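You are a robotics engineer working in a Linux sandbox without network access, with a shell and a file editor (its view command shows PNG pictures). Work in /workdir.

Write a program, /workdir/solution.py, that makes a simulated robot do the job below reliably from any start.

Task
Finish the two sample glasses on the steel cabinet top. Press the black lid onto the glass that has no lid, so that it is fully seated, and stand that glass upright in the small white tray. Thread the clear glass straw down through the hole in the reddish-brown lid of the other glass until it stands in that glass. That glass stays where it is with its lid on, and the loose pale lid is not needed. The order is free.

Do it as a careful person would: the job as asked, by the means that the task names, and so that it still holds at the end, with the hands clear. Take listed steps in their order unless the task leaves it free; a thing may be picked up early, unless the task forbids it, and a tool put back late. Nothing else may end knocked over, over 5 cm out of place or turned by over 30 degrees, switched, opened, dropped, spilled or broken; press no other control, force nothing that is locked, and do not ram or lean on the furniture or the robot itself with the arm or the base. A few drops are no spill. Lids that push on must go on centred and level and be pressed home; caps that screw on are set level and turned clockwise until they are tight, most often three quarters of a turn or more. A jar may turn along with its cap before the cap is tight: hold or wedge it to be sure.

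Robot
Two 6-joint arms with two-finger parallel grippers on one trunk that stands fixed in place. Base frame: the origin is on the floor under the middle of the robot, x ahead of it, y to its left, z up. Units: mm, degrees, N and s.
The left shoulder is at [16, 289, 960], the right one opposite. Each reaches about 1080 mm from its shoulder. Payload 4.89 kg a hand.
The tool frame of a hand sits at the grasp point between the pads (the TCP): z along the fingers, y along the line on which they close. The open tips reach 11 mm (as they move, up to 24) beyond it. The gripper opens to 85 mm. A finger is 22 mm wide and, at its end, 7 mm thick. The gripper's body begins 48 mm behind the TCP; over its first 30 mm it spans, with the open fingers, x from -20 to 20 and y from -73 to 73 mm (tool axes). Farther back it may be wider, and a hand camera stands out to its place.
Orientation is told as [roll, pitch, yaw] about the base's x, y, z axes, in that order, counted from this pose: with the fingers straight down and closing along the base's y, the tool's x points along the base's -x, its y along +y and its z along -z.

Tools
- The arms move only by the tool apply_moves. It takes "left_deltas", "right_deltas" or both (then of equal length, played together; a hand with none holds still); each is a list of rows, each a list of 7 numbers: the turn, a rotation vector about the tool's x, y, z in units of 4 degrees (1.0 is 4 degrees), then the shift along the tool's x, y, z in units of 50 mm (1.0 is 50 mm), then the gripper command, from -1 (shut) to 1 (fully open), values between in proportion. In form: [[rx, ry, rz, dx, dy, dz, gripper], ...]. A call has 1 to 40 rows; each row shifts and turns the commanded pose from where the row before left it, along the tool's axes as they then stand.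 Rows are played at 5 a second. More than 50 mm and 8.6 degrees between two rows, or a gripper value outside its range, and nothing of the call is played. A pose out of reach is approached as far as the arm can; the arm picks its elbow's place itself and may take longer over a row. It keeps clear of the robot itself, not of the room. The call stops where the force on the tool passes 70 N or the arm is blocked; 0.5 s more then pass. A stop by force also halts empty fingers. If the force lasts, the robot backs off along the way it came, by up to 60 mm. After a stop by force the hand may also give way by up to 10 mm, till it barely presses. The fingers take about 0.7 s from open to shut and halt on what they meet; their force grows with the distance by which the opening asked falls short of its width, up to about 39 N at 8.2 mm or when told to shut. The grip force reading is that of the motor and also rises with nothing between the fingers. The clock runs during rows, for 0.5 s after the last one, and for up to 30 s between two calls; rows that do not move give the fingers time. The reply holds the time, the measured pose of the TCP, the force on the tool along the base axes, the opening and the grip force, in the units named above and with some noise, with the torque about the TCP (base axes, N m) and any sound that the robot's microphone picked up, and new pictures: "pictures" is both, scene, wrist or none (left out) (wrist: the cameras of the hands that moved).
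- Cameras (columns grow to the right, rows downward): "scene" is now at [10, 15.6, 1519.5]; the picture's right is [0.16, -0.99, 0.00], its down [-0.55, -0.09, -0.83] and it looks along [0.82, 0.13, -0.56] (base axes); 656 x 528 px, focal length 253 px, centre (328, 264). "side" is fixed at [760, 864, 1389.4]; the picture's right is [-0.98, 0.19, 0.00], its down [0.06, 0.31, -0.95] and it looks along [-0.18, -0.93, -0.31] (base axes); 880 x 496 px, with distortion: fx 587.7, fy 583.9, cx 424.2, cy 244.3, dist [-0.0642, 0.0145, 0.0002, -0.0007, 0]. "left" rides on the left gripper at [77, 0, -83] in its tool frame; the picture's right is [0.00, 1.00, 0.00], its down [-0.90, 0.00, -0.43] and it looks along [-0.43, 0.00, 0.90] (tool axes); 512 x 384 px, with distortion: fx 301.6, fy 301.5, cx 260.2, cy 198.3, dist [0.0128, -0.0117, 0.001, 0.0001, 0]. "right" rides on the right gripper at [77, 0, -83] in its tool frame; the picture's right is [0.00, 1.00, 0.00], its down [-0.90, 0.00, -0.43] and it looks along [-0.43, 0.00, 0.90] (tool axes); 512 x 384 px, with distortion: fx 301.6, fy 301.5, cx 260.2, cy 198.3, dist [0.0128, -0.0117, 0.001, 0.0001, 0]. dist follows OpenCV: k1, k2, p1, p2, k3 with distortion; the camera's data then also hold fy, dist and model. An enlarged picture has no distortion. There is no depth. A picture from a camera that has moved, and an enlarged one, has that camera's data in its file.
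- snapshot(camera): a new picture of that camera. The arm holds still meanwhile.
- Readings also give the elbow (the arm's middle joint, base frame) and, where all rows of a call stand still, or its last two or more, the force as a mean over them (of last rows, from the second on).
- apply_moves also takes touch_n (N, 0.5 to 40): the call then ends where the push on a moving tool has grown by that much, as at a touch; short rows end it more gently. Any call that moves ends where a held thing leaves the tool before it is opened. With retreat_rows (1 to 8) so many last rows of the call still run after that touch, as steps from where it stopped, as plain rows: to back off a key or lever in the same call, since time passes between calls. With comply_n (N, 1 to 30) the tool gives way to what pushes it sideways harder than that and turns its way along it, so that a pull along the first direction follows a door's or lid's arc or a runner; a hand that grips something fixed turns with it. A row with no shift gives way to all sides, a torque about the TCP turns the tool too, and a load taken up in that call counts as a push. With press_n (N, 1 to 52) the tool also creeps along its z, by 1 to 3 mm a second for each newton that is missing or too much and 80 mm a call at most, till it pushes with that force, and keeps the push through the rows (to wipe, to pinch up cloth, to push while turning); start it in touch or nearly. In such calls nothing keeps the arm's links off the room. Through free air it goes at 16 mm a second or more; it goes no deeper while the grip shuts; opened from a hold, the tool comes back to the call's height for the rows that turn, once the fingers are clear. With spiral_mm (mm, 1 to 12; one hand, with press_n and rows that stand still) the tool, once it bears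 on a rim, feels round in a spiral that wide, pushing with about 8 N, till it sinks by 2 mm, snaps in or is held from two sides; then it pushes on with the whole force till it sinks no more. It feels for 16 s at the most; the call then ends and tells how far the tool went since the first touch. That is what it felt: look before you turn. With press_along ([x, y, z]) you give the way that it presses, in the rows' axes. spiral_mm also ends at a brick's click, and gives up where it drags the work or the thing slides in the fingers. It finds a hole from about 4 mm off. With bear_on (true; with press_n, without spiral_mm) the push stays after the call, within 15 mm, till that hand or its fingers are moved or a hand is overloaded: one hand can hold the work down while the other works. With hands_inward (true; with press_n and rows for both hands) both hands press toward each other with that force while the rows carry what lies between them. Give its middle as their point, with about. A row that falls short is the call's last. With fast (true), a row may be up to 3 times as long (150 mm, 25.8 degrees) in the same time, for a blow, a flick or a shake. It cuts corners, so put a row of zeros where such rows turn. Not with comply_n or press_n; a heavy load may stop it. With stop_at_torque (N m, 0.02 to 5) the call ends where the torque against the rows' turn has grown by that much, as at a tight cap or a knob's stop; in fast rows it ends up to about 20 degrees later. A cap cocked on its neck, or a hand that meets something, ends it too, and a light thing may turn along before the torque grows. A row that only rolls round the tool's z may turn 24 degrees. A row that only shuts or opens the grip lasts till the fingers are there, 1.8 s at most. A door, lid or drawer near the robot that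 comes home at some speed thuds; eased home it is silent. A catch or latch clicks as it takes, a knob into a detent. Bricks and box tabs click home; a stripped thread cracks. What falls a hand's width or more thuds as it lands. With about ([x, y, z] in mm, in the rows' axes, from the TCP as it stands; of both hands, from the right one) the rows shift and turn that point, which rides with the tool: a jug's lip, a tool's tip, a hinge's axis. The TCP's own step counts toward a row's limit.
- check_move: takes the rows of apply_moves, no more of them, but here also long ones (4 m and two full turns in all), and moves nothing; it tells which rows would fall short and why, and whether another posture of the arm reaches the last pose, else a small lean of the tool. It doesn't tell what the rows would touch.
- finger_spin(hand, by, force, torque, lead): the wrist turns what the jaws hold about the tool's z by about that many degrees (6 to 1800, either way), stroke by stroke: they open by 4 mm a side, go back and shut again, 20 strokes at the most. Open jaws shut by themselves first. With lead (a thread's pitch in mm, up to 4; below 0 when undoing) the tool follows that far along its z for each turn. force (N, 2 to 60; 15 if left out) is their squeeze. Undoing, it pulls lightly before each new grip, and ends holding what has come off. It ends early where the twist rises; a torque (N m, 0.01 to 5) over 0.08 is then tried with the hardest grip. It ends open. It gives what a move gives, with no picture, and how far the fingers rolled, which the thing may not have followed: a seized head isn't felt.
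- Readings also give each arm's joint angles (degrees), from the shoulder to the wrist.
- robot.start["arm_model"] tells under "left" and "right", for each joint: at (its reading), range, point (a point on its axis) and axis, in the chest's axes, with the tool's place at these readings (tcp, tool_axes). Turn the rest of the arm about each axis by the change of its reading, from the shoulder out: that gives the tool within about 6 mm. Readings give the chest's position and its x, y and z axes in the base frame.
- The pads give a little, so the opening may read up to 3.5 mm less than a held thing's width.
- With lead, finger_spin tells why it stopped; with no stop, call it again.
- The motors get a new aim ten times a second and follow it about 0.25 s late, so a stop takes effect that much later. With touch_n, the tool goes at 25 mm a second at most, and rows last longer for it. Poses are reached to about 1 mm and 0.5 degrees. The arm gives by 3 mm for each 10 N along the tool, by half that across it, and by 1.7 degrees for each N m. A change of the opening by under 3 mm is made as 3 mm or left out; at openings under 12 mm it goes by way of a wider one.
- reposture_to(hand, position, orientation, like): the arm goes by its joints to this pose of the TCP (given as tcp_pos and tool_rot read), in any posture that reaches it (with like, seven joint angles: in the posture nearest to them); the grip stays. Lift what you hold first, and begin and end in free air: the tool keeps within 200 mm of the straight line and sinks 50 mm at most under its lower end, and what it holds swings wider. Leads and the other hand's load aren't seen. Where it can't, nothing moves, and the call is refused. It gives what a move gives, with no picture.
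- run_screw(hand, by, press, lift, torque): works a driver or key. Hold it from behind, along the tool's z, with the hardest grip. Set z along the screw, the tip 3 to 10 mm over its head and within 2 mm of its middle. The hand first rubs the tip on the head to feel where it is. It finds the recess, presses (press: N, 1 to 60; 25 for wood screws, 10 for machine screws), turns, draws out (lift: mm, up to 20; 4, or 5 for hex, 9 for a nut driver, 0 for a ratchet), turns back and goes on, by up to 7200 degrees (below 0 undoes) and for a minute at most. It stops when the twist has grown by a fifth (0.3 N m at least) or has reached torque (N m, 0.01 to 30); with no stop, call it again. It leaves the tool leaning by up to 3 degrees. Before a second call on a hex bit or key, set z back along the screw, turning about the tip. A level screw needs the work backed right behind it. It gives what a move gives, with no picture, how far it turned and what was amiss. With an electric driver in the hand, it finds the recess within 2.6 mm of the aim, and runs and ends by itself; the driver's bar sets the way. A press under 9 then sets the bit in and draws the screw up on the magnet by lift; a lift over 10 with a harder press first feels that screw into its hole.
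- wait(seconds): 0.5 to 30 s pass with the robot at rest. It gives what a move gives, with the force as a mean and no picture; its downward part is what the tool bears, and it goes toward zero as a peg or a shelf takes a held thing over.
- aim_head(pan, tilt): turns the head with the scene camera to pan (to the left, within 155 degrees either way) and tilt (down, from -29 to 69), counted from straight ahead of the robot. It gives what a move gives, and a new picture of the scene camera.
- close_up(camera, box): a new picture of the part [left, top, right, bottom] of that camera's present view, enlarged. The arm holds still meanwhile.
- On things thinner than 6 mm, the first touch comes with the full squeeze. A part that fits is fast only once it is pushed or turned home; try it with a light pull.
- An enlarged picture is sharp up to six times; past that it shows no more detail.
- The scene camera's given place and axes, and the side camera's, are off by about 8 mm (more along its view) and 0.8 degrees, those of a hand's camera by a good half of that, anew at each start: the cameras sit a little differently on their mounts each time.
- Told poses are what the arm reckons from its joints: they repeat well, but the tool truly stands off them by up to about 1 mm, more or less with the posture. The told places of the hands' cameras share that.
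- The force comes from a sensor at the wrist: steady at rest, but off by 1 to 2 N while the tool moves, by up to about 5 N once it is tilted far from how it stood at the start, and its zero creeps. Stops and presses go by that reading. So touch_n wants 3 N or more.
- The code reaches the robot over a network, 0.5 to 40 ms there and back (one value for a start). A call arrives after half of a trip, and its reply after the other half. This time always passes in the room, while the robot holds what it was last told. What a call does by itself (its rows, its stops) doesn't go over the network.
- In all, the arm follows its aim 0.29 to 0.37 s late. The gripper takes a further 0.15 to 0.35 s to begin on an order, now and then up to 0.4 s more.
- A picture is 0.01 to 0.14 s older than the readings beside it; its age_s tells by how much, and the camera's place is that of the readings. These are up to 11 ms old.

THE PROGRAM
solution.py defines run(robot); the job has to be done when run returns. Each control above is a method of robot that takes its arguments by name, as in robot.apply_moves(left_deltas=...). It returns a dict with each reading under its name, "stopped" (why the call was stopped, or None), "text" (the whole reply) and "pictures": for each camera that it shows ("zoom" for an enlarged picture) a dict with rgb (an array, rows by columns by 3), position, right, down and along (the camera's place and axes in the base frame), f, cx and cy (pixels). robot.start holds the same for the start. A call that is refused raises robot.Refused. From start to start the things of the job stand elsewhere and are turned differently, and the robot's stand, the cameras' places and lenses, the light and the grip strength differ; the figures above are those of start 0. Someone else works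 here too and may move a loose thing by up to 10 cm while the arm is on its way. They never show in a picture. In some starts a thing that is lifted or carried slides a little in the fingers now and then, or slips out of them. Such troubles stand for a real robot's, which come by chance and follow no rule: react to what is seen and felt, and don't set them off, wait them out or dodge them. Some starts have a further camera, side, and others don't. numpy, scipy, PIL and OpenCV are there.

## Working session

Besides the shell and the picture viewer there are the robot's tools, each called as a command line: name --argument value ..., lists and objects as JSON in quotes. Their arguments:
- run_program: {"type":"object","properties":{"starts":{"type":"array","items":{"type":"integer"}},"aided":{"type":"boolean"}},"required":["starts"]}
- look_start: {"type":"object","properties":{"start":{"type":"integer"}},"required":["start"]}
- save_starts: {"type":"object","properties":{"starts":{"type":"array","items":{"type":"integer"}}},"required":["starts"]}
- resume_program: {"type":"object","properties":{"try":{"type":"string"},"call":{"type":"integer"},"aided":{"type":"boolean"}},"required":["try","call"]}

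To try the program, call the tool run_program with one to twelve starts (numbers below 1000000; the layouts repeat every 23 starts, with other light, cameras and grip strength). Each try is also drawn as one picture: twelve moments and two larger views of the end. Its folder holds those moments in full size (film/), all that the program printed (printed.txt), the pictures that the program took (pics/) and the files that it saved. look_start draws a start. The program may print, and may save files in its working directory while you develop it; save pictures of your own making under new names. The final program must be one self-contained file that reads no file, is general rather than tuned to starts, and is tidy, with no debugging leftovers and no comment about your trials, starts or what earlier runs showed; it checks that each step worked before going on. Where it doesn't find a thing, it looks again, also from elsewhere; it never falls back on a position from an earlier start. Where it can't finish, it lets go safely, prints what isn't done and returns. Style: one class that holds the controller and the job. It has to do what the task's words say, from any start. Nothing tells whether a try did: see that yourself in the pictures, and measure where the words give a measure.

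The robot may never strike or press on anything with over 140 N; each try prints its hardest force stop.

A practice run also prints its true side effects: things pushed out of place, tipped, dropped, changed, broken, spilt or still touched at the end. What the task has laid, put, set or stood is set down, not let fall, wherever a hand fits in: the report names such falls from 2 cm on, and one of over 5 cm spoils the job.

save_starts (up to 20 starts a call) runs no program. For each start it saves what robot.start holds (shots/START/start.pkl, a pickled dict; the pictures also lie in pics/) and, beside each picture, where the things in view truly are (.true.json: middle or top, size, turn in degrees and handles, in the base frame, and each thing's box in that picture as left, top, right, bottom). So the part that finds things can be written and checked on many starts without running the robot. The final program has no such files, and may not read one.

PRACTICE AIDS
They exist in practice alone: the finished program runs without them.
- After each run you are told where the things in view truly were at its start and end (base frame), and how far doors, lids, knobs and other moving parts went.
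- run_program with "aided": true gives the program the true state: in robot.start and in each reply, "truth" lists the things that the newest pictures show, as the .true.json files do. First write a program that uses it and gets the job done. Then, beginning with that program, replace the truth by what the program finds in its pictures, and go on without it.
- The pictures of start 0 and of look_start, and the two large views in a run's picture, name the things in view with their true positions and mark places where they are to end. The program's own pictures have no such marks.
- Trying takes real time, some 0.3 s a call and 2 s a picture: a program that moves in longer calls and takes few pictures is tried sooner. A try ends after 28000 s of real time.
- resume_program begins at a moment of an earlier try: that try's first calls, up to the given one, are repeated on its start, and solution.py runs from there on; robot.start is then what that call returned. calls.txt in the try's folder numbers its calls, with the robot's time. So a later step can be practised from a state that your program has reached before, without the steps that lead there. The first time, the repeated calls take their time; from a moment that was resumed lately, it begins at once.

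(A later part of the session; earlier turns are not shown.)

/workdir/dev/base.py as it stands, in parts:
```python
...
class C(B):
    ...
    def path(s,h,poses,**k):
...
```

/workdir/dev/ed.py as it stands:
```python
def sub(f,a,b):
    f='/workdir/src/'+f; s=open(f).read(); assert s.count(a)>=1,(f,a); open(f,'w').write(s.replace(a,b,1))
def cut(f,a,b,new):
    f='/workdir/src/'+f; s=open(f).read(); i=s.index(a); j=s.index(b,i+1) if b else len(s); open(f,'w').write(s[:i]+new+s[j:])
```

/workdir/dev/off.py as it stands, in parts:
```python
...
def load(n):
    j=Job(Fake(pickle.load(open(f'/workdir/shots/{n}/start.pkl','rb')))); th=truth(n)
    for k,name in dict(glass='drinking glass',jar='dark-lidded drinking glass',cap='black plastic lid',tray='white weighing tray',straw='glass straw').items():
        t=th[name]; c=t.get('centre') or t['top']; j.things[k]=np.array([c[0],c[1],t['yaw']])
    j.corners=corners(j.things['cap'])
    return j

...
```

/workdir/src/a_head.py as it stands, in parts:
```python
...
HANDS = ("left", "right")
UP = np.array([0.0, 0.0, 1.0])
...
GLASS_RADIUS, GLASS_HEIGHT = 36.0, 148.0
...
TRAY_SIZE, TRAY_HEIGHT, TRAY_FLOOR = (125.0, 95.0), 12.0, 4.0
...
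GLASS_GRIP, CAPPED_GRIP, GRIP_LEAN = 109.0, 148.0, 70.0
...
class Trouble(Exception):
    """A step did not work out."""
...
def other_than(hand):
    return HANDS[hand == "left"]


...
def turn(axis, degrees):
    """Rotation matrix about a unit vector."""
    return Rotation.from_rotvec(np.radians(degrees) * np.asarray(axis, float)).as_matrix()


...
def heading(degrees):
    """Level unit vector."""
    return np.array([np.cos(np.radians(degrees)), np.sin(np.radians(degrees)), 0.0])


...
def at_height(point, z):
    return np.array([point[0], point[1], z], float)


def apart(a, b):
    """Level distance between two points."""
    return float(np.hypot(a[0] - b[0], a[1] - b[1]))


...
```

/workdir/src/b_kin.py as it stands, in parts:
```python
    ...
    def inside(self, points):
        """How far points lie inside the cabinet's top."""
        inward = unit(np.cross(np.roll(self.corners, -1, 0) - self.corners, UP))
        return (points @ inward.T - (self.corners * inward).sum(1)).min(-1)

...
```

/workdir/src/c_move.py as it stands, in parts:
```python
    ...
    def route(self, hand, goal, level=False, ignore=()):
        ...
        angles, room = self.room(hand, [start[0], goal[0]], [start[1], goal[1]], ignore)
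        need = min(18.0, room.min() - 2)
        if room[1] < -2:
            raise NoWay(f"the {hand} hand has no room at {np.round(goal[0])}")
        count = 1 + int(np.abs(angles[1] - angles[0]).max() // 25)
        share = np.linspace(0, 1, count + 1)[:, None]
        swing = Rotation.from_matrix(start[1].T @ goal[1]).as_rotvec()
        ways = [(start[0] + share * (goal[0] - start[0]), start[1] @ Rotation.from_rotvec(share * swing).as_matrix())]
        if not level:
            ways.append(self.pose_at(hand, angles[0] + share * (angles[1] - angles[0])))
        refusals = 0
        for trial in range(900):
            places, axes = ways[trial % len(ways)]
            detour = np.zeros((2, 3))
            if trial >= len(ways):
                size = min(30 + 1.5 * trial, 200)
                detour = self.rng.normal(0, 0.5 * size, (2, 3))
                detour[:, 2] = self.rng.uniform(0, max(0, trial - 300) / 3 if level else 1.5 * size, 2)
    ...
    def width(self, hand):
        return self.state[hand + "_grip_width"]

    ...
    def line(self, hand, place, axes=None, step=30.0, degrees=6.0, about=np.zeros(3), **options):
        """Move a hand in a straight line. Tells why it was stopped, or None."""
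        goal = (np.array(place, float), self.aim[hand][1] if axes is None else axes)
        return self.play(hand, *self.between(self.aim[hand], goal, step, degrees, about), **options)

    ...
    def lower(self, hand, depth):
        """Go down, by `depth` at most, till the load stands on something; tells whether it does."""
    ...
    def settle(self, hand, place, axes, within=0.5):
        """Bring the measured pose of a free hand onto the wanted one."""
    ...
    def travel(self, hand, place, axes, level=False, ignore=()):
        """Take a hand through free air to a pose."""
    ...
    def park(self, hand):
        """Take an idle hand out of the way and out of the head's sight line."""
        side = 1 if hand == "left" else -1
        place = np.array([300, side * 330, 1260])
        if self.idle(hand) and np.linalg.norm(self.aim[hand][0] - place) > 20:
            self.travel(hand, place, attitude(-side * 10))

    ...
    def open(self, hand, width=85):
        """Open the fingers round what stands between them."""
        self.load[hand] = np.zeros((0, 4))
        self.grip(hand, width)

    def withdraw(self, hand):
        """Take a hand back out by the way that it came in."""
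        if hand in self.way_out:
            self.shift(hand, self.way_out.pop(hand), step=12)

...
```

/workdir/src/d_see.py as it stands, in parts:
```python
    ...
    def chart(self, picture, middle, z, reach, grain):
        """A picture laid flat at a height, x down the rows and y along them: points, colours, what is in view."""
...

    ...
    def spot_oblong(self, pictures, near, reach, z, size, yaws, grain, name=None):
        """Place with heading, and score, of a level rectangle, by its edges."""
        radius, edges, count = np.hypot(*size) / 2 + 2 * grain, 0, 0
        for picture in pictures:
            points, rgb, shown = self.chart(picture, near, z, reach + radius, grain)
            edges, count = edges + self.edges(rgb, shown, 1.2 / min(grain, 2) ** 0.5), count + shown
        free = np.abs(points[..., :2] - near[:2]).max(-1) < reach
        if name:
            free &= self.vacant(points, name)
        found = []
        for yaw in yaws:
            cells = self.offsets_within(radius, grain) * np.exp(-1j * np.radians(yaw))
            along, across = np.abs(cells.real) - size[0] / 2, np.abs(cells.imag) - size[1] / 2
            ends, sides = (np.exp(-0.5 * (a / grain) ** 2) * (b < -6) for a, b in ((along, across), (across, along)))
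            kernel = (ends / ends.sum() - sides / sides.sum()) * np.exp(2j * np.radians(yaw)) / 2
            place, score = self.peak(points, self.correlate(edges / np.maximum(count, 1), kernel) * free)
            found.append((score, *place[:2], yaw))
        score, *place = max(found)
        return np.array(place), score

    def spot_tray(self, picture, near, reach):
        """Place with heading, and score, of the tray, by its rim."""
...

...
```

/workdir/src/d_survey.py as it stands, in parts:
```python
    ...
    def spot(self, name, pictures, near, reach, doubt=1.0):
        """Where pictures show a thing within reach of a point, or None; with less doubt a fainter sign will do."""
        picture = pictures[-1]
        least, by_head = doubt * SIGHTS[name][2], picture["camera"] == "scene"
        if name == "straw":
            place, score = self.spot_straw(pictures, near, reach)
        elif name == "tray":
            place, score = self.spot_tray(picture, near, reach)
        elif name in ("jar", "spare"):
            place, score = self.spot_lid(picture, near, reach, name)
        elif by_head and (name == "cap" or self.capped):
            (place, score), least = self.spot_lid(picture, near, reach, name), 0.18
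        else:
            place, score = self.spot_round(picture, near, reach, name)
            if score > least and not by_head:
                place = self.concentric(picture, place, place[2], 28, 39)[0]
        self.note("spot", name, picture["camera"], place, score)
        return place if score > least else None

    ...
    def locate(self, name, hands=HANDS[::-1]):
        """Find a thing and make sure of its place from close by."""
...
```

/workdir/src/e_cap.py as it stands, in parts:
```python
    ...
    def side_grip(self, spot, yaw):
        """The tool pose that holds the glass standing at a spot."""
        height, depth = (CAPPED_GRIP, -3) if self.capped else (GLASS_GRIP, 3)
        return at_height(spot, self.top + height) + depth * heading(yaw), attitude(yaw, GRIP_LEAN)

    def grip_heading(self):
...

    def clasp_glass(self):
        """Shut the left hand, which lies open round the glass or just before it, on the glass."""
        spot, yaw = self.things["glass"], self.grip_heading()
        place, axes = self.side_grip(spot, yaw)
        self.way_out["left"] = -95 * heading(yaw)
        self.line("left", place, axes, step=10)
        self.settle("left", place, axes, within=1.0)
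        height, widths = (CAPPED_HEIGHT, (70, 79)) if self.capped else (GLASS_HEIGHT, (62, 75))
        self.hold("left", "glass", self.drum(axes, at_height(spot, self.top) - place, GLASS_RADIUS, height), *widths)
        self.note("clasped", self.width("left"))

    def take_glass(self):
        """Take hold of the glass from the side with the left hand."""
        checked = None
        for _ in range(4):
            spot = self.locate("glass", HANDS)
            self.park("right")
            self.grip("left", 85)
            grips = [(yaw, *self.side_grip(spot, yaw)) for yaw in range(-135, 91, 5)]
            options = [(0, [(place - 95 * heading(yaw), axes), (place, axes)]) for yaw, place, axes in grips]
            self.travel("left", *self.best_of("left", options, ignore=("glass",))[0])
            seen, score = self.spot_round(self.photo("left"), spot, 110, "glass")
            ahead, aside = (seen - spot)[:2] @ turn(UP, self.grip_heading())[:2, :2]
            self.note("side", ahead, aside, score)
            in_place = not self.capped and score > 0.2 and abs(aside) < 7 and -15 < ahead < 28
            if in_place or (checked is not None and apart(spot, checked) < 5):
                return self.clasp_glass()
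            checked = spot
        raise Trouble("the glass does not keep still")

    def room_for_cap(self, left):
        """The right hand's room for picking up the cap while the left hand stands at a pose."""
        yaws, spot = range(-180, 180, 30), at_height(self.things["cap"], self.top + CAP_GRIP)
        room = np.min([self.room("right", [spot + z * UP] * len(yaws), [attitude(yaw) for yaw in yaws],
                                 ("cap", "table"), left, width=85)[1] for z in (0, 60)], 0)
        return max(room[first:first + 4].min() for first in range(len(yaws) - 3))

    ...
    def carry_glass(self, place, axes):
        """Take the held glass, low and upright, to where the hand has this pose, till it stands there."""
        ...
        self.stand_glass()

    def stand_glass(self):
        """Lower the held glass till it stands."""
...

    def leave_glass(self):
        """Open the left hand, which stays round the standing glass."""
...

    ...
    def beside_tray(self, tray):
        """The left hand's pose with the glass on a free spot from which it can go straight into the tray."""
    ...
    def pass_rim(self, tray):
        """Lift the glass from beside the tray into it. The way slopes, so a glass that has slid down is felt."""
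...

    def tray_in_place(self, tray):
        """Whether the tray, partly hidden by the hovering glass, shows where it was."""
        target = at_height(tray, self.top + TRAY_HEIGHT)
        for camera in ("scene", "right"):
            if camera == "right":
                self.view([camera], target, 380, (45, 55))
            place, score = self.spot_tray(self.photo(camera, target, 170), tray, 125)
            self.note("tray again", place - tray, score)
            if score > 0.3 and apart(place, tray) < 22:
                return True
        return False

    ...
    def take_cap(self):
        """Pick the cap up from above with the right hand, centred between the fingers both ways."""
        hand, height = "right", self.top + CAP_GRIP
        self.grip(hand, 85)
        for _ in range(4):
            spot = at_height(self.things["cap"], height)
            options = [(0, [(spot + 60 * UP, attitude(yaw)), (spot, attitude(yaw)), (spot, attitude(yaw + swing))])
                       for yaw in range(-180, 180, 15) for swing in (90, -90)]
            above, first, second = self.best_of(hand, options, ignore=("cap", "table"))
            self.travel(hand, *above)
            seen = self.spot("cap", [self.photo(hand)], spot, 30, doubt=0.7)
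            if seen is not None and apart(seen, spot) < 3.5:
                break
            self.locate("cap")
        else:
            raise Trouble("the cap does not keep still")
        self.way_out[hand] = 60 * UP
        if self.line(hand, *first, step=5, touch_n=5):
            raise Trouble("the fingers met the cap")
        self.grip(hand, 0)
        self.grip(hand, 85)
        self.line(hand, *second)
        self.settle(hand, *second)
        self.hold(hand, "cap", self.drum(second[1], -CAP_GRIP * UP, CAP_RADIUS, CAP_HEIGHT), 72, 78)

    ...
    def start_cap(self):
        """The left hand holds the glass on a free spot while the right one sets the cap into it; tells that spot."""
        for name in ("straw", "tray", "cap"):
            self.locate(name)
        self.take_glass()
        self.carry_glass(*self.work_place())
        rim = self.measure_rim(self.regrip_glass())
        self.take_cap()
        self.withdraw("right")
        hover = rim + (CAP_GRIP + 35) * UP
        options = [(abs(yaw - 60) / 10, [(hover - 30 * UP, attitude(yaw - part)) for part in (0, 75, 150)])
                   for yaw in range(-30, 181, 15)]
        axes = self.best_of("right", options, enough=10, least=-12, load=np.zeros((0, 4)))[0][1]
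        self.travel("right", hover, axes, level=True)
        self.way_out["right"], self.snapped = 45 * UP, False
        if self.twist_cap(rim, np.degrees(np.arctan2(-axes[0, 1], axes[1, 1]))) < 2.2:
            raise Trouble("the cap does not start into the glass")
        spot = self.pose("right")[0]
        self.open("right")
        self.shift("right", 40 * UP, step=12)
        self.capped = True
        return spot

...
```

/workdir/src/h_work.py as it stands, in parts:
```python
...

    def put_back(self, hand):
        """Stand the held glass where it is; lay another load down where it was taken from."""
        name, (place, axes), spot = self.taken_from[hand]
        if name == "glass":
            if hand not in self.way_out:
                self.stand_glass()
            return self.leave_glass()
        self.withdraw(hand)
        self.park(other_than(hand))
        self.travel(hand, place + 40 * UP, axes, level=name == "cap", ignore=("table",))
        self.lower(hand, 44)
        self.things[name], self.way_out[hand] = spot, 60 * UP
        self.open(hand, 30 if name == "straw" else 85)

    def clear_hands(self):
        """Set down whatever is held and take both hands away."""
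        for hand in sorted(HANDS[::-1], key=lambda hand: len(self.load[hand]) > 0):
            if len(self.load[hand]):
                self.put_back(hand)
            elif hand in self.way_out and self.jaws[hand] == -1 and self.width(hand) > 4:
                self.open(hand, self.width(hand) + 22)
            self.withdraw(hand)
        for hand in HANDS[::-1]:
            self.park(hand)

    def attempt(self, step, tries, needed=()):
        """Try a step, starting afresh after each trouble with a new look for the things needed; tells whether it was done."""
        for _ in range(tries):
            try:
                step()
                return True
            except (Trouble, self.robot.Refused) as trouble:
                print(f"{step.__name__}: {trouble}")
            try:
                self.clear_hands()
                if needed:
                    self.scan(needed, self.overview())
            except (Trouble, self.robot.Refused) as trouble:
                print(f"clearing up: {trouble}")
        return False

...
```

```bash
cd /workdir; cat src/g_straw.py; cat dev/aid.py; cat dev/lg.sh; cat dev/pic.py; cat dev/ed.py; cat dev/t_a.py; ls runs | tail -30
```

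```text
    # ------------------------------------------------------------------ the straw

    def straw_grip(self, end, lean, roll, cant):
        """The tool pose that pinches the lying straw near one end, and the pinched point in tool axes."""
        straw = self.things["straw"]
        axes, along = attitude(straw[2] + end, lean, roll), heading(straw[2] + end)
        point = at_height(straw, self.top + STRAW_RADIUS) - (STRAW_LENGTH / 2 - STRAW_GRIP) * along
        tips = self.finger_tips(0)
        drop = tips * np.cos(np.radians(lean)) + FINGER_WIDTH / 2 * np.sin(np.radians(lean))
        pinch = at_height((tips - 3) * axes[:, 2] - 0.3 * lean * along, STRAW_RADIUS - 1 - drop) @ axes
        axes = turn(along, cant) @ axes
        return point - axes @ pinch, axes, pinch

    def plan_straw(self):
        """Hand, grip and upright attitude with the most room for picking up and threading the straw."""
        hole, plans = at_height(self.things["jar"], self.top + LID_TOP), []
        sunk = STRAW_LENGTH - STRAW_GRIP - LID_TOP + GLASS_FLOOR
        for hand, lean, roll in itertools.product(HANDS, (5, 15, 30), (0, 180)):
            grips = []
            for end, cant in itertools.product((0, 180), (0, 4, -4, 8, -8)):
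                place, axes, pinch = self.straw_grip(end, lean, roll, cant)
                room = self.room_along(hand, [(place + 60 * UP, axes), (place, axes)], ignore=("straw", "table", "arm"), width=30)
                grips += [(room, (end, lean, roll, cant))] * int(room > 0)
            for yaw in range(-180, 180, 15) if grips else ():
                upright = attitude(yaw, 90 - lean, 180 - roll)
                poses = [(hole + z * UP - upright @ pinch, upright) for z in (STRAW_LENGTH + 10, sunk)]
                poses.append((poses[1][0] - 50 * upright[:, 2], upright))
                high = self.room_along(hand, poses, ignore=("straw", "arm"), width=30)
                cost = lean / 6 + 2 * (hand == "left") + abs(yaw - (-50 if hand == "left" else 50)) / 15
                plans += [(min(low, 22) + min(high, 12) + 3 * min(low, high, 8) - 2 * abs(grip[3]) - cost, hand, grip, upright)
                          for low, grip in grips if high > 0]
        if not plans:
            raise NoWay("no hand has room to thread the straw")
        return max(plans, key=lambda plan: plan[0])[1:]

    def take_straw(self, hand, grip):
        """Pinch the straw near its end and lift it; tells the pinched point and the far tip in tool axes."""
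        place, axes, pinch = self.straw_grip(*grip)
        dip = FINGER_WIDTH * np.sin(np.radians(abs(grip[3])))
        self.grip(hand, 30)
        self.travel(hand, place + 60 * UP, axes)
        self.way_out[hand] = 50 * UP
        self.line(hand, place + 12 * UP, step=12)
        for _ in range(2):
            if self.line(hand, place - 5 * UP, step=1, touch_n=4):
                self.shift(hand, (1.5 - dip / 2) * UP)
            self.note("pinch", grip, self.pose(hand)[0] - place)
            if self.pose(hand)[0][2] < place[2] + dip / 2 + 4.5:
                break
        else:
            raise Trouble("the fingers came down on the straw")
        along = heading(self.things["straw"][2] + grip[0]) @ axes
        spheres = np.array([[*(pinch + s * along), 5] for s in np.linspace(0, STRAW_LENGTH - STRAW_GRIP - 5, 10)])
        self.hold(hand, "straw", spheres, 5, 10)
        self.withdraw(hand)
        return pinch, pinch + (STRAW_LENGTH - STRAW_GRIP) * along

    def sight_tip(self, camera, hole):
        """The sight line, counted from the hole, on which a camera sees the straw's tip; or None."""
        picture = self.photo(camera, hole + 12 * UP, 55)
        seen = self.spot_hole(picture, hole, 20)
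        if seen is None:
            return None
        tip, score = self.spot_tip(picture, seen, 12)
        self.note("tip", camera, seen - hole, tip - seen, score)
        eye = self.eye(picture)[0]
        return (eye - seen, unit(tip - eye)) if score > 0.4 else None

    def sight_lines(self, watcher, hole, anew):
        """Sight lines to the straw's tip from the head and the free hand, which seeks a view across the others."""
        rays = [ray for ray in [self.sight_tip("scene", hole)] if ray]

        def likeness(bearings):
            views = Rotation.from_euler("ZY", bearings[:, 1::-1], True).apply([1, 0, 0])
            return 600 * np.max([np.abs(views @ direction) for _, direction in rays or [(0, heading(0))]], 0).clip(0.5)

        for look in range(3 if anew else 1):
            if anew:
                try:
                    self.view([watcher], hole + 12 * UP, 220, (40, 48, 56), likeness)
                except NoWay:
                    break
            rays += [ray for ray in [self.sight_tip(watcher, hole)] if ray]
            if not rays or min((a[1] @ b[1] for a, b in itertools.combinations(rays, 2)), default=1) < 0.9:
                break
        return rays

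    def steer_tip(self, hand, tip, goal):
        """Bring a point of the tool to a place, going by the measured pose."""
        for _ in range(8):
            place, axes = self.pose(hand)
            error = goal - place - axes @ tip
            if np.hypot(*error[:2]) < 0.25 and abs(error[2]) < 1.5:
                return
            if self.shift(hand, error * (1 if np.linalg.norm(error) > 2 else 0.7), step=3, touch_n=5):
                return self.shift(hand, 5 * UP)

    def next_aim(self, bumps):
        """The likeliest offset of the hole's true middle, given where the tip has met the lid instead."""
        cells = self.offsets_within(2.5, 0.1).ravel()
        odds = np.exp(-0.5 * (np.abs(cells) / 0.7) ** 2)
        for bump in bumps:
            odds *= 1 - 0.9 * np.exp(-(np.abs(cells - complex(*bump[:2])) / 0.8) ** 4)
        return np.array([cells[odds.argmax()].real, cells[odds.argmax()].imag, 0])

    def start_straw(self, hand, tip, hole):
        """Aim the straw's tip at the hole by sight and touch and slip it in; tells where the tip is in tool axes."""
        def offset():
            place, axes = self.pose(hand)
            return place + axes @ tip - hole

        anew, unseen, bumps = True, 0, []
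        for _ in range(16):
            rays = self.sight_lines(other_than(hand), hole, anew)
            seen, miss = self.crossing(rays, offset()[2], 0.3 if bumps else 0.005) if rays else (None, np.inf)
            self.note("offset", seen, miss)
            anew = miss > 0.8 or len(rays) < 2
            if miss > 0.8:
                unseen += 1
                if unseen > 4:
                    break
                if self.shift(hand, -8 * UP, step=1, touch_n=3.5):
                    self.shift(hand, 13 * UP, step=3)
                continue
            tip = tip + (seen - offset()) @ self.pose(hand)[1]
            for _ in range(2 if np.hypot(*seen[:2]) < 2 and seen[2] < 14 else 0):
                self.steer_tip(hand, tip, hole + 2.5 * UP + self.next_aim(bumps))
                if not self.shift(hand, -20 * UP, step=1, touch_n=3.5):
                    return tip
                bumps.append(offset())
                self.note("bump", bumps[-1])
                tip = tip - bumps[-1][2] * UP @ self.pose(hand)[1]
                self.shift(hand, 4 * UP, step=2)
                if abs(bumps[-1][2]) > 1:
                    bumps[-1] = 9 * heading(0)
                    break
            self.steer_tip(hand, tip, hole + 11 * UP)
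        raise Trouble("the straw's tip does not find the hole")

    def thread_straw(self):
        """Thread the straw down through the hole in the reddish lid till it stands on the glass's floor."""
        self.locate("jar")
        self.locate("straw")
        hand, grip, upright = self.plan_straw()
        self.park(other_than(hand))
        pinch, tip = self.take_straw(hand, grip)
        hole = at_height(self.things["jar"], self.top + LID_TOP)
        self.travel(hand, hole + 20 * UP - upright @ tip, upright)
        self.way_out[hand] = 50 * UP
        tip = self.start_straw(hand, tip, hole)
        place, axes = self.pose(hand)
        down = axes @ unit(tip - pinch)

        def way_left():
            now, axes = self.pose(hand)
            return (now + axes @ tip)[2] - self.top - GLASS_FLOOR

        self.note("entered", down, way_left(), np.linalg.norm(tip - pinch))
        self.park(other_than(hand))
        if not self.shift(hand, (way_left() - 10) * down, step=4, touch_n=5):
            self.shift(hand, 16 * down, step=1, touch_n=4)
        self.note("short", way_left())
        if way_left() > 15:
            self.way_out[hand] = place - self.pose(hand)[0] - 45 * down
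            raise Trouble("the straw sticks in the hole")
        self.shift(hand, UP)
        self.way_out[hand] = -50 * axes[:, 2] + 10 * UP
        self.open(hand, 30)
        self.withdraw(hand)
        self.things["standing straw"] = hole

np.set_printoptions(precision=2,suppress=True,linewidth=170)
NAMES=dict(glass='drinking glass',jar='dark-lidded drinking glass',cap='black plastic lid',tray='white weighing tray',straw='glass straw')
class Aided(Job):
    def tru(s,cam='side'):
        try: r=s.call('snapshot',camera=cam)
        except s.robot.Refused: r=s.call('snapshot',camera='scene')
        return {t['name']:t for t in r.get('truth',[])}
    def know(s):
        th={t['name']:t for t in s.robot.start.get('truth',[])}
        for k,name in NAMES.items():
            if name in th:
                t=th[name]; c=t.get('centre') or t['top']; s.things[k]=np.array([c[0],c[1],t['yaw']])
    def table(s,lid):
        c=np.array([lid[0]-219,lid[1]+64,911.]); u,v=heading(45)*618,heading(-45)*600
        s.corners=np.array([c,c+u,c+u+v,c+v])
    def show(s,*keys,cam='left'):
        t=s.tru(cam); return [(t[NAMES[k]]['centre'],t[NAMES[k]]['tilt'],t[NAMES[k]]['yaw']) if NAMES[k] in t else None for k in keys]
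    def lidsetup(s):
        s.jaws={'left':-1.,'right':-1.}
        g,l=s.show('glass','cap',cam='right'); s.c=np.array([g[0][0],g[0][1],0.]); s.a=np.array([0,0,27.]); s.z0=1059.
        p,R=s.pose('right'); s.c[:2]-=np.array(l[0][:2])-(p+R@[0,0,11])[:2]
    def P(s,yaw,z,off,al,**k):
        R=attitude(yaw)@turn([1,0,0],al); low=turn(UP,yaw)@[0,1,0]
        return s.line('right',s.c+[0,0,s.z0+z]+off*low-R@s.a,R,about=s.a,**k)
    def zp(s): p,R=s.pose('right'); return (p+R@s.a)[2]-s.z0
    def rep(s,tag=''):
        g,l=s.show('glass','cap',cam='right'); F=s.state['right_wrist_force']; T=s.state['right_wrist_torque']; R=s.pose('right')[1]
        f=R.T@F
        return '%s%.1f/%d,%d F%.0f(%.0f,%.0f) T%.1f g%d r%d'%(tag,s.zp(),l[0][2]-1075,l[1],F[2],f[0],f[1],T[2],g[2],l[2]-g[2])
#!/bin/bash
# lg.sh run [grep-pattern]
for d in /workdir/runs/$1*; do echo "== ${d##*/}"; grep -E "${2:->>|!!}" $d/log.txt | cut -c1-${3:-170}; done
import glob,sys,cv2,os; sys.path.insert(0,'/workdir/dev')
from mont import mont
# pic.py run:call,call ... 
ims=[];lab=[]
for a in sys.argv[1:]:
    r,ks=a.split(':'); d=glob.glob(f'/workdir/runs/{r}')[0]
    fs=sorted(glob.glob(d+'/pics/*_zoom.png'),key=lambda f:int(os.path.basename(f).split('_')[0])); calls=[l.split() for l in open(d+'/calls.txt') if 'close_up' in l][-len(fs):]
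    m={int(c[0]):f for c,f in zip(calls,fs)}
    for k in map(int,ks.split(',')):
        k=max(x for x in m if x<=k); ims.append(cv2.resize(cv2.imread(m[k]),(512,384))); lab.append(f'{r} {k}')
cv2.imwrite('/tmp/m1.png',mont(ims,min(4,len(ims)),.95,lab))
def sub(f,a,b):
    f='/workdir/src/'+f; s=open(f).read(); assert s.count(a)>=1,(f,a); open(f,'w').write(s.replace(a,b,1))
def cut(f,a,b,new):
    f='/workdir/src/'+f; s=open(f).read(); i=s.index(a); j=s.index(b,i+1) if b else len(s); open(f,'w').write(s[:i]+new+s[j:])
Job.note=lambda s,*a:None
Job.read_cameras=lambda s,st:None
Job.read_arm_model=lambda s,st:None
def run(robot):
    s=Aided(robot); s.jaws={'left':-1.,'right':-1.}
    t=s.tru('right'); p,R=s.pose('right')
    print('tcp',p,s.state['right_tool_rot'],s.width('right'),s.state['right_grip_force'])
    for k in ('drinking glass','black plastic lid'): print(t.get(k))
    print(s.pose('left')[0])
106_start19
106_start2
106_start3
106_start6
106_start7
107_start2
108_start7
109_start0
109_start6
110_start0
110_start13
110_start2
110_start6
111_start13
111_start2
111_start23
111_start42
111_start47
111_start6
112_start47
113_start47
114_start23
115_start0
115_start47
115_start53
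115_start56
115_start57
115_start6
116_start47
117_start0
```

```bash
cd /workdir; for r in 106 109 110 111 115; do dev/lg.sh $r 'twist|sunk|rim ' 220; done 2>/dev/null; cat runs/115_start0/log.txt | sed -n 1,200p | cut -c1-160 | tail -60
```

```text
== 106_start13
== 106_start19
== 106_start2
== 106_start3
== 106_start6
== 106_start7
== 109_start0
103 168s rim [ 580.58  157.34 1055.89] 0.35
106 174s rim [ 580.89  154.95 1055.89] 0.36
185 297s rim [ 578.12  159.01 1055.89] 0.35
188 303s rim [ 578.32  157.14 1055.89] 0.31
262 421s rim [ 578.72  158.41 1055.89] 0.35
265 428s rim [ 578.94  156.38 1055.89] 0.33
338 545s rim [ 578.35  159.51 1055.89] 0.35
341 551s rim [ 578.66  157.26 1055.89] 0.32
412 666s rim [ 577.87  159.11 1055.89] 0.36
415 672s rim [ 578.24  157.19 1055.89] 0.32
== 109_start6
101 158s rim [ 599.56  -80.13 1059.18] 0.34
104 165s rim [ 600.73  -77.92 1059.18] 0.4
157 255s rim [ 600.13  -80.09 1059.18] 0.35
160 261s rim [ 601.29  -78.2  1059.18] 0.31
220 358s rim [ 600.64  -80.08 1059.18] 0.36
223 364s rim [ 601.63  -77.86 1059.18] 0.3
283 460s rim [ 598.71  -81.79 1059.18] 0.37
286 466s rim [ 599.76  -79.27 1059.18] 0.27
342 560s rim [ 598.64  -81.5  1059.18] 0.36
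345 568s rim [ 599.58  -79.06 1059.18] 0.27
== 110_start0
 99 166s rim [ 560.4   155.88 1056.32] 0.33
102 172s rim [ 560.3   153.91 1056.32] 0.37
137 272s twist -0.5 -1.2 -1.2 -1.5 -1.5 -1.4 -1.3 -1.4 -1.7 -2.0 -2.4 -2.7 -3.1 -3.3 -3.5 [0.84 6.7  0.  ]
143 279s sunk 3.9
== 110_start13
120 187s rim [ 522.99  120.85 1058.17] 0.33
123 194s rim [ 523.49  121.04 1058.17] 0.23
>> cap_glass: the glass's rim was not seen
170 273s rim [ 521.3   119.6  1058.17] 0.33
173 279s rim [ 521.64  119.76 1058.17] 0.2
>> cap_glass: the glass's rim was not seen
217 356s rim [ 519.95  120.14 1058.17] 0.36
220 362s rim [ 520.22  119.36 1058.17] 0.22
>> cap_glass: the glass's rim was not seen
265 439s rim [ 520.76  120.81 1058.17] 0.36
268 445s rim [ 520.98  120.3  1058.17] 0.22
>> cap_glass: the glass's rim was not seen
315 524s rim [ 520.91  119.85 1058.17] 0.34
318 530s rim [ 520.72  119.09 1058.17] 0.24
>> cap_glass: the glass's rim was not seen
== 110_start2
106 159s rim [ 580.79  140.   1056.69] 0.31
109 165s rim [ 580.67  139.81 1056.69] 0.36
146 269s twist 0.2 -0.3 -0.7 -0.6 -0.6 -0.6 -0.7 -0.7 -0.8 -1.0 -1.1 -0.9 -1.3 -1.6 -2.0 [-1.57  4.71  0.  ]
152 277s sunk 3.8
== 110_start6
143 232s rim [ 600.66  119.72 1058.84] 0.37
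146 238s rim [ 602.15  121.32 1058.84] 0.37
183 341s twist 0.1 0.1 -0.2 -0.4 -0.5 -0.6 -0.5 -0.5 -0.6 -0.8 -0.8 -0.8 -0.9 -1.4 -1.9 [3.86 3.87 0.  ]
189 349s sunk 3.61
== 111_start13
114 185s rim [ 521.52  120.98 1058.28] 0.34
117 191s rim [ 521.71  121.2  1058.28] 0.23
156 295s twist 0.3 -0.1 -0.2 -0.4 -0.4 -0.5 -0.5 -1.1 -1.5 -1.7 -1.9 -2.1 -2.2 -2.4 -2.5 [1.37 2.92 0.  ]
162 303s sunk 4.2
== 111_start2
110 165s rim [ 580.01  140.4  1056.93] 0.31
113 171s rim [ 580.16  139.72 1056.93] 0.38
148 273s twist 0.3 -0.5 -0.5 -0.6 -0.6 -0.6 -0.6 -0.7 -0.8 -0.9 -0.8 -0.7 -1.0 -1.5 -1.9 [-2.01  1.33  0.  ]
154 281s sunk 3.5
== 111_start23
129 225s rim [ 579.19  159.7  1058.83] 0.37
132 232s rim [ 578.98  159.42 1058.83] 0.33
169 335s twist 0.5 0.4 0.3 0.2 0.2 0.1 -0.2 -0.5 -0.5 -0.6 -0.5 -0.8 -1.4 -1.5 -1.7 [6.8  2.92 0.  ]
174 341s sunk 3.1
== 111_start42
102 155s rim [ 561.65  101.74 1057.76] 0.36
105 161s rim [ 561.19  102.34 1057.76] 0.28
142 264s twist 0.8 0.3 0.3 0.1 0.0 -0.1 -0.1 -0.2 -0.2 -0.4 -0.2 -0.3 -0.4 -0.7 -1.3 [5.46 4.38 0.  ]
147 270s sunk 2.71
== 111_start47
 96 148s rim [ 522.76  158.74 1059.14] 0.43
 99 154s rim [ 521.8   160.39 1059.14] 0.38
137 261s twist -0.1 -0.4 -0.6 -0.8 -0.9 -0.9 -0.9 -0.9 -1.1 -1.1 -1.1 -1.1 -1.4 -1.8 -2.1 -2.2 [-1.56  1.68  0.  ]
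142 267s sunk 3.1
== 111_start6
101 166s rim [ 600.31  120.43 1059.27] 0.36
104 172s rim [ 601.73  122.57 1059.27] 0.39
139 275s twist -0.4 -0.6 -0.9 -1.0 -1.1 -1.2 -1.5 -1.4 -1.4 -1.8 -2.2 -2.3 -2.2 -2.5 -2.7 [-0.3   6.03  0.  ]
145 283s sunk 3.9
== 115_start0
101 166s rim [ 576.26  160.52 1055.86] 0.35
104 172s rim [ 577.27  158.55 1055.86] 0.36
147 299s twist -0.4 -0.5 -0.4 -0.4 -0.5 -0.5 -0.5 -0.5 -0.3 -0.5 -0.5 -0.4 -0.5 -0.5 -0.5 -0.5 -0.5 -0.5 -0.4 -0.4 -0.5 [0.32 5.12 0.  ]
152 305s sunk 0.6
== 115_start47
 99 145s rim [ 522.53  159.35 1059.44] 0.42
102 151s rim [ 521.39  161.2  1059.44] 0.38
140 258s twist -0.4 -0.5 -1.0 -1.2 -1.2 -1.3 -1.3 -1.3 -1.2 -1.0 -1.0 -1.3 -1.3 -1.8 -2.1 -2.6 [-3.21  2.1   0.  ]
145 264s sunk 3.0
== 115_start53
 98 150s rim [ 519.97  117.62 1059.42] 0.36
101 156s rim [ 519.74  119.27 1059.42] 0.3
138 259s twist 0.8 0.6 0.5 0.4 0.5 0.4 0.5 0.1 -0.3 -0.4 -0.6 -1.0 -1.2 -1.4 -1.7 [1.07 6.91 0.  ]
143 265s sunk 3.5
== 115_start56
102 171s rim [ 578.56  119.72 1059.62] 0.4
105 177s rim [ 579.56  120.88 1059.62] 0.28
142 278s twist 6.0 5.3 5.4 5.2 5.0 4.9 4.9 4.9 4.9 4.8 4.9 4.7 4.3 3.9 3.6 [1.35 3.88 0.  ]
148 285s sunk 3.81
== 115_start57
 99 159s rim [ 535.9   102.7  1058.84] 0.38
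102 165s rim [ 536.22  102.18 1058.84] 0.26
139 268s twist 0.7 0.1 -0.1 -0.1 -0.6 -0.5 -0.3 -0.3 -0.5 -0.6 -0.5 -0.6 -1.0 -1.5 -1.7 [-2.59  7.41  0.  ]
144 274s sunk 3.1
== 115_start6
103 163s rim [ 598.77  118.95 1058.92] 0.33
106 169s rim [ 599.84  121.5  1058.92] 0.3
140 270s twist -0.6 -1.0 -1.2 -1.1 -1.0 -1.1 -1.2 -1.4 -1.5 -1.6 -1.8 -2.2 -2.5 -2.7 -2.9 [0.54 1.23 0.  ]
146 278s sunk 3.7
  9 14s spot jar right [ 709.58 -166.02 1063.  ] 0.46
 48 78s calibrated [ 712.38 -165.81 1062.86] 0.75
 48 78s spot spare scene [881.54  47.74 920.86] 0.23
 48 78s spot cap scene [461.73  32.49 930.86] 0.33
 48 78s spot tray scene [828.67 169.8   77.  ] 0.85
 48 78s spot glass scene [619.77 217.57 910.86] 0.53
 48 78s spot straw scene [433.38  60.07  45.  ] 0.21
 53 90s spot glass left [619.37 215.73 910.86] 0.69
 56 94s spot straw scene [585.31 218.22  47.5 ] 0.15
 59 100s spot straw left [574.93 -56.19 103.  ] 0.9
 67 111s spot straw right [578.93 -61.25 102.5 ] 1.3
 70 116s spot tray right [833.06 167.24  76.  ] 0.65
 73 122s spot cap right [458.45  33.55 940.86] 0.81
 78 130s spot glass left [623.78 220.29 910.86] 0.7
 82 137s side 5.67 -4.11 0.41
 84 142s clasped 67.2
 91 153s borne 12.5
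 92 154s stood -0.46 67.2
 96 161s spot glass right [575.8  161.37 910.86] 0.47
 98 163s clasped 67.2
101 166s rim [ 576.26  160.52 1055.86] 0.35
104 172s rim [ 577.27  158.55 1055.86] 0.36
108 176s spot cap right [459.54  34.53 940.86] 0.6
147 299s twist -0.4 -0.5 -0.4 -0.4 -0.5 -0.5 -0.5 -0.5 -0.3 -0.5 -0.5 -0.4 -0.5 -0.5 -0.5 -0.5 -0.5 -0.5 -0.4 -0.4 -0.5 [0.32 5.12 0.  ]
152 305s sunk 0.6
>> cap_glass: the cap does not start into the glass
>> clearing up: the right hand finds no free way to [458.  34. 976.]
>> cap_glass: no hand finds a place to look from
>> clearing up: the right hand finds no free way to [458.  34. 976.]
>> cap_glass: no hand finds a place to look from
>> clearing up: the right hand finds no free way to [458.  34. 976.]
>> cap_glass: no hand finds a place to look from
>> clearing up: the right hand finds no free way to [458.  34. 976.]
>> cap_glass: no hand finds a place to look from
>> clearing up: the right hand finds no free way to [458.  34. 976.]
>> stand_in_tray: no hand finds a place to look from
>> clearing up: the right hand finds no free way to [458.  34. 976.]
>> stand_in_tray: no hand finds a place to look from
>> clearing up: the right hand finds no free way to [458.  34. 976.]
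>> stand_in_tray: no hand finds a place to look from
>> clearing up: the right hand finds no free way to [458.  34. 976.]
>> stand_in_tray: no hand finds a place to look from
>> clearing up: the right hand finds no free way to [458.  34. 976.]
>> thread_straw: no hand finds a place to look from
>> clearing up: the right hand finds no free way to [458.  34. 976.]
>> thread_straw: no hand finds a place to look from
>> clearing up: the right hand finds no free way to [458.  34. 976.]
>> thread_straw: no hand finds a place to look from
>> clearing up: the right hand finds no free way to [458.  34. 976.]
>> thread_straw: no hand finds a place to look from
>> clearing up: the right hand finds no free way to [458.  34. 976.]
>> thread_straw: no hand finds a place to look from
>> clearing up: the right hand finds no free way to [458.  34. 976.]
>> thread_straw: no hand finds a place to look from
>> clearing up: the right hand finds no free way to [458.  34. 976.]
>> clear_hands: the right hand finds no free way to [458.  34. 976.]
>> clearing up: the right hand finds no free way to [458.  34. 976.]
>> clear_hands: the right hand finds no free way to [458.  34. 976.]
>> clearing up: the right hand finds no free way to [458.  34. 976.]
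>> Not done: the black lid is not seated; the glass does not stand in the tray; the straw is not threaded.
```

```bash
cd /workdir; cat > /tmp/e.py <<'EOF'
import sys; sys.path.insert(0,'/workdir/dev')
from ed import *
# level routes for a hand that points down may also go by the joints
sub('c_move.py',"        if not level:\n            ways.append","        if not level or start[1][2, 2] < -0.99:\n            ways.append")
# clasp: change height in front of the glass
sub('e_cap.py','''        height, depth = (CAPPED_GRIP, -3) if''','''        height, depth = (CAPPED_GRIP, -4) if''')
sub('e_cap.py','''        self.way_out["left"] = -95 * heading(yaw)
        self.line("left", place, axes, step=10)
''','''        self.way_out["left"] = -95 * heading(yaw)
        if abs(self.aim["left"][0][2] - place[2]) > 5:
            self.line("left", at_height(place - 55 * heading(yaw), self.aim["left"][0][2]), step=10)
            self.line("left", place - 55 * heading(yaw), step=12)
        self.line("left", place, axes, step=10)
''')
cut('e_cap.py','''        self.park("right")
        if apart(self.aim["left"][0], tray) > 110:''','''    def tray_in_place''','''        self.park("right")
        if apart(self.aim["left"][0], tray) > 110:
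            place, axes = self.beside_tray(tray)
            self.carry_glass(place, axes)
            if self.aim["left"][0][2] > place[2] + 5:
                self.leave_glass()
                self.things["glass"] += 4 * heading(self.grip_heading())
                self.clasp_glass()
        before = self.aim["left"][0]
        self.pass_rim(tray)
        rise = self.aim["left"][0][2] - before[2]
        self.leave_glass()
        self.withdraw("left")
        offset = np.abs((self.locate("glass", HANDS) - tray)[:2] @ turn(UP, tray[2])[:2, :2])
        self.note("in tray", offset, rise)
        on_floor = apart(before, tray) < 60 or rise > TRAY_FLOOR / 2
        if not on_floor or (offset > np.array(TRAY_SIZE) / 2 - GLASS_RADIUS - 2).any():
            raise Trouble("the glass does not stand in the tray")

''')
sub('e_cap.py','''            raise Trouble("the fingers met the cap")
''','''            raise Trouble("the fingers met the cap")
        self.settle(hand, *first)
''')
sub('e_cap.py','''        self.travel("right", hover, axes, level=True)
''','''        self.travel("right", hover, axes, level=True)
        self.settle("right", hover, axes)
''')
cut('h_work.py','    def put_back','    def attempt','''    def put_back(self, hand):
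        """Lay the held cap or straw down where it was taken from."""
        name, (place, axes), spot = self.taken_from[hand]
        self.park(other_than(hand))
        self.travel(hand, place + 40 * UP, axes, level=name == "cap", ignore=("table",))
        self.lower(hand, 44)
        self.things[name], self.way_out[hand] = spot, 60 * UP
        self.open(hand, 30 if name == "straw" else 85)
        self.withdraw(hand)

    def clear_hands(self):
        """Set down whatever is held and take both hands away."""
        for hand in HANDS[::-1]:
            if not len(self.load[hand]):
                if hand in self.way_out and self.jaws[hand] == -1 and self.width(hand) > 4:
                    self.open(hand, self.width(hand) + 22)
            elif self.taken_from[hand][0] == "glass":
                if hand not in self.way_out:
                    self.stand_glass()
                self.leave_glass()
            self.withdraw(hand)
        for hand in HANDS:
            if len(self.load[hand]):
                self.put_back(hand)
        for hand in HANDS[::-1]:
            self.park(hand)

''')
sub('d_see.py','''            points, rgb, shown = self.chart(picture, near, z, reach + radius, grain)
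            edges, count''','''            points, rgb, shown = self.chart(picture, near, z, reach + radius, grain)
            if name:
                eye = self.eye(picture)[0]
                shown &= np.abs(self.inside(eye + (points - eye) * (eye[2] - self.top) / (eye[2] - z))) > 7
            edges, count''')
sub('d_survey.py','''            place, score = self.spot_tray(picture, near, reach)
''','''            place, score = self.spot_tray(picture, near, reach)
            least *= 0.7 if apart(self.things.get("glass", UP), place) < 90 else 1
''')
EOF
python /tmp/e.py; cat dev/v1.py; cat dev/off.py; grep -n "tray" runs/115_start53/log.txt runs/115_start56/log.txt | cut -c1-140
```

```text
import sys,time; sys.path.insert(0,'/workdir/dev')
from off import *
from ds import data
for k,d in data(sys.argv[1]).items():
    n=int(k.split('start')[1]); j=load(n); T=j.things; j.things={}; prep(j,d); C=j.corners.copy()
    P=lambda tag:[p for p in d['pics'] if p['tag']==tag]
    out=[]; h=P('head')[0]; mid=np.array([650,50,45.]); t=time.time()
    cab,s=j.fit_cabinet([h],mid,160,12); print(k,'cab',cab-[*C.mean(0)[:2],45],'%.2f %.1fs'%(s,time.time()-t))
    for name in ('jar','spare','cap'):
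        p,s=j.spot_lid(h,mid,450,name); j.things[name]=p; out.append('%s %s %.2f'%(name,(p-T[name])[:2] if name in T else p[:2],s))
    p,s=j.spot_tray(h,mid,420); j.things['tray']=p; out.append('tray %s %.2f'%(serr(p,T['tray']),s))
    p,s=j.spot_round(h,mid,420,'glass'); j.things['glass']=p; out.append('glass %s %.2f'%((p-T['glass'])[:2],s)); t=time.time()
    p,s=j.spot_straw([h],cab,400); out.append('straw %s %.2f %.1fs'%(serr(p,T['straw']),s,time.time()-t))
    print('   head',*out); out=[]
    S=[(p,j.spot_hole(p,T['jar'],60)) for p in P('jar')]
    hole,miss=j.fit_cameras([s for s in S if s[1] is not None])
    cab,s=j.fit_cabinet(P('wide'),cab,60,4); out.append('cab %s %.2f'%(cab-[*C.mean(0)[:2],45],s))
    j.things={k:T[k] for k in ('jar','cap','glass','tray')}|{'spare':j.things['spare']}
    for tag,name,z,r in (('glass','glass',1059,(27,38)),('cap','cap',943,(30,40))):
        p,s=j.spot_round(P(tag)[0],T[name]+[20,-10,0],120,name); p,c=j.concentric(P(tag)[0],p,z,*r); out.append('%s %s %.2f %.2f'%(tag,(p-T[name])[:2],s,c))
    p,s=j.spot_tray(P('tray')[0],T['tray']+[20,10,0],120);  out.append('tray %s %.2f'%(serr(p,T['tray']),s))
    p,s=j.spot_straw(P('straw'),T['straw']+[20,10,0],120); out.append('straw %s %.2f'%(serr(p,T['straw']),s))
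    print('   hand',*out)
"""offline harness: Job with true things"""
import pickle,json,glob,sys,numpy as np
np.set_printoptions(precision=1,suppress=True,linewidth=170)
def source(): return ''.join(open(f).read() for f in sorted(glob.glob('/workdir/src/[a-y]_*.py')))
G={}; exec(compile(source(),'sol','exec'),G); globals().update({k:v for k,v in G.items() if not k.startswith('__')})
class Fake:
    class Refused(Exception): pass
    def __init__(s,st): s.start=st
if not hasattr(Job,'pose'):
    Job.pose=lambda s,h:(np.array(s.state[h+'_tcp_pos']),Rotation.from_euler('xyz',s.state[h+'_tool_rot'],degrees=True).as_matrix()@DOWN)
def truth(n):
    th={}
    for s in (n,n%23,n%23+23):
        for f in glob.glob(f'/workdir/shots/{s}/pics/*.true.json'):
            for t in json.load(open(f))['things']: th.setdefault(t['name'],t)
    return th
def corners(lid):
    c=np.array([lid[0]-219,lid[1]+64,911.]); u,v=heading(45)*618,heading(-45)*600
    return np.array([c,c+u,c+u+v,c+v])
def load(n):
    j=Job(Fake(pickle.load(open(f'/workdir/shots/{n}/start.pkl','rb')))); th=truth(n)
    for k,name in dict(glass='drinking glass',jar='dark-lidded drinking glass',cap='black plastic lid',tray='white weighing tray',straw='glass straw').items():
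        t=th[name]; c=t.get('centre') or t['top']; j.things[k]=np.array([c[0],c[1],t['yaw']])
    j.corners=corners(j.things['cap'])
    return j

def prep(j,d):
    for p in d['pics']:
        if 'open' in p: continue
        if p['camera'] in HANDS:
            pose=p['pose'][p['camera']] if isinstance(p['pose'],dict) else p['pose']
            p['open']=j.past_fingers(p,*pose)
        else: p['open']=np.ones(p['rgb'].shape[:2],np.uint8)
def serr(p,t):
    e=p-t; a=(e[2]+90)%180-90; return np.array([e[:2]@heading(t[2])[:2],e[:2]@heading(t[2]+90)[:2],a])
runs/115_start53/log.txt:4:  6 6s spot tray scene [854.29  55.7  100.  ] 0.86
runs/115_start53/log.txt:9: 47 69s spot tray scene [872.84  44.56 100.  ] 0.88
runs/115_start53/log.txt:14: 63 98s spot tray right [874.05  45.27 100.  ] 0.63
runs/115_start53/log.txt:30:192 335s spot tray right [874.46  45.35 100.  ] 0.67
runs/115_start53/log.txt:35:211 370s tray again [-1.17 -0.55  0.  ] 0.75
runs/115_start53/log.txt:39:224 390s spot tray left [872.41  45.75  99.  ] 0.4
runs/115_start53/log.txt:40:227 396s spot tray scene [860.77  42.97  98.  ] 0.77
runs/115_start53/log.txt:41:230 403s spot tray left [894.75  38.33  45.  ] 0.36
runs/115_start53/log.txt:42:233 409s spot tray scene [674.48 379.79 134.  ] 0.48
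runs/115_start53/log.txt:43:236 415s spot tray left [685.38 391.1  135.  ] 0.53
runs/115_start53/log.txt:44:236 415s in tray [380.4  110.13]
runs/115_start53/log.txt:45:>> stand_in_tray: the glass does not stand in the tray
runs/115_start53/log.txt:47:239 419s spot tray scene [674.49 380.   135.  ] 0.48
runs/115_start53/log.txt:48:242 426s spot tray right [664.91 384.03  45.  ] 0.47
runs/115_start53/log.txt:56:272 485s tray again [-12.12  -4.71   0.  ] 0.44
runs/115_start53/log.txt:60:285 505s spot tray left [676.2  414.78  31.  ] 0.42
runs/115_start53/log.txt:61:288 511s spot tray scene [872.84  44.95 100.  ] 0.83
runs/115_start53/log.txt:62:291 519s spot tray left [873.98  44.85 100.  ] 0.61
runs/115_start53/log.txt:63:291 519s in tray [371.74 150.96]
runs/115_start53/log.txt:64:>> stand_in_tray: the glass does not stand in the tray
runs/115_start53/log.txt:66:294 525s spot tray scene [872.74  44.94 100.  ] 0.86
runs/115_start53/log.txt:67:297 531s spot tray right [873.79  45.11 100.  ] 0.65
runs/115_start53/log.txt:75:327 590s tray again [ 10.17  38.13 -32.  ] 0.55
runs/115_start53/log.txt:76:330 594s tray again [ -3.56 -11.88  -3.  ] 0.62
runs/115_start53/log.txt:80:345 619s spot tray left [883.16  43.97  38.  ] 0.39
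runs/115_start53/log.txt:81:348 624s spot tray scene [860.05  42.86  98.  ] 0.78
runs/115_start53/log.txt:82:351 632s spot tray left [888.93  41.06  42.  ] 0.36
runs/115_start53/log.txt:83:354 638s spot tray scene [674.17 379.82 134.  ] 0.48
runs/115_start53/log.txt:84:357 644s spot tray left [685.5  390.99 135.  ] 0.53
runs/115_start53/log.txt:85:357 644s in tray [378.05 112.39]
runs/115_start53/log.txt:86:>> stand_in_tray: the glass does not stand in the tray
runs/115_start53/log.txt:88:360 648s spot tray scene [674.54 380.32 134.  ] 0.48
runs/115_start53/log.txt:89:363 655s spot tray right [664.85 383.77  45.  ] 0.47
runs/115_start53/log.txt:97:399 719s tray again [-11.66  -4.4   -1.  ] 0.43
runs/115_start53/log.txt:101:412 738s spot tray left [676.35 399.54  42.  ] 0.42
runs/115_start53/log.txt:102:412 738s in tray [18.95  3.31]
runs/115_start56/log.txt:4:  6 6s spot tray scene [810.26 163.78 100.  ] 0.74
runs/115_start56/log.txt:9: 51 87s spot tray scene [812.5  155.98 100.  ] 0.76
runs/115_start56/log.txt:14: 67 119s spot tray right [823.27 159.64 100.  ] 0.66
runs/115_start56/log.txt:30:197 357s spot tray right [823.58 159.51 100.  ] 0.71
runs/115_start56/log.txt:35:216 390s tray again [-0.14 -0.83  0.  ] 0.78
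runs/115_start56/log.txt:39:229 409s spot tray left [799.74 254.46  39.  ] 0.41
runs/115_start56/log.txt:40:232 414s spot tray scene [811.81 156.81  99.  ] 0.76
runs/115_start56/log.txt:41:235 420s spot tray left [822.16 160.75  99.  ] 0.38
runs/115_start56/log.txt:42:238 425s spot tray scene [618.11 414.84  45.  ] 0.48
runs/115_start56/log.txt:43:241 429s spot tray left [628.01 424.67  46.  ] 0.54
runs/115_start56/log.txt:44:241 429s in tray [ 53.71 325.7 ]
runs/115_start56/log.txt:45:>> stand_in_tray: the glass does not stand in the tray
runs/115_start56/log.txt:47:244 433s spot tray scene [639.12 415.11 135.  ] 0.47
runs/115_start56/log.txt:48:248 441s spot tray right [650.08 420.07 135.  ] 0.48
runs/115_start56/log.txt:56:279 501s tray again [50.1  58.68 -3.  ] 0.31
runs/115_start56/log.txt:57:282 507s tray again [-23.79  -3.62 -90.  ] 0.39
runs/115_start56/log.txt:58:>> stand_in_tray: the tray is no longer in its place
runs/115_start56/log.txt:62:296 536s spot tray scene [639.44 414.67 136.  ] 0.55
runs/115_start56/log.txt:63:303 547s spot tray right [650.41 421.34 134.  ] 0.64
runs/115_start56/log.txt:69:330 595s tray again [-29.75  94.23  -2.  ] 0.46
runs/115_start56/log.txt:70:333 602s tray again [-21.81  -7.22 -90.  ] 0.34
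runs/115_start56/log.txt:71:>> stand_in_tray: the tray is no longer in its place
runs/115_start56/log.txt:75:347 631s spot tray scene [639.38 414.27 136.  ] 0.55
runs/115_start56/log.txt:76:350 639s spot tray right [650.51 420.86 134.  ] 0.64
runs/115_start56/log.txt:82:372 683s tray again [-30.06  94.09  -3.  ] 0.47
runs/115_start56/log.txt:83:375 690s tray again [-21.91  -6.14 -91.  ] 0.35
runs/115_start56/log.txt:84:>> stand_in_tray: the tray is no longer in its place
runs/115_start56/log.txt:88:389 719s spot tray scene [639.83 414.36 135.  ] 0.55
runs/115_start56/log.txt:105:>> Not done: the glass does not stand in the tray.
```

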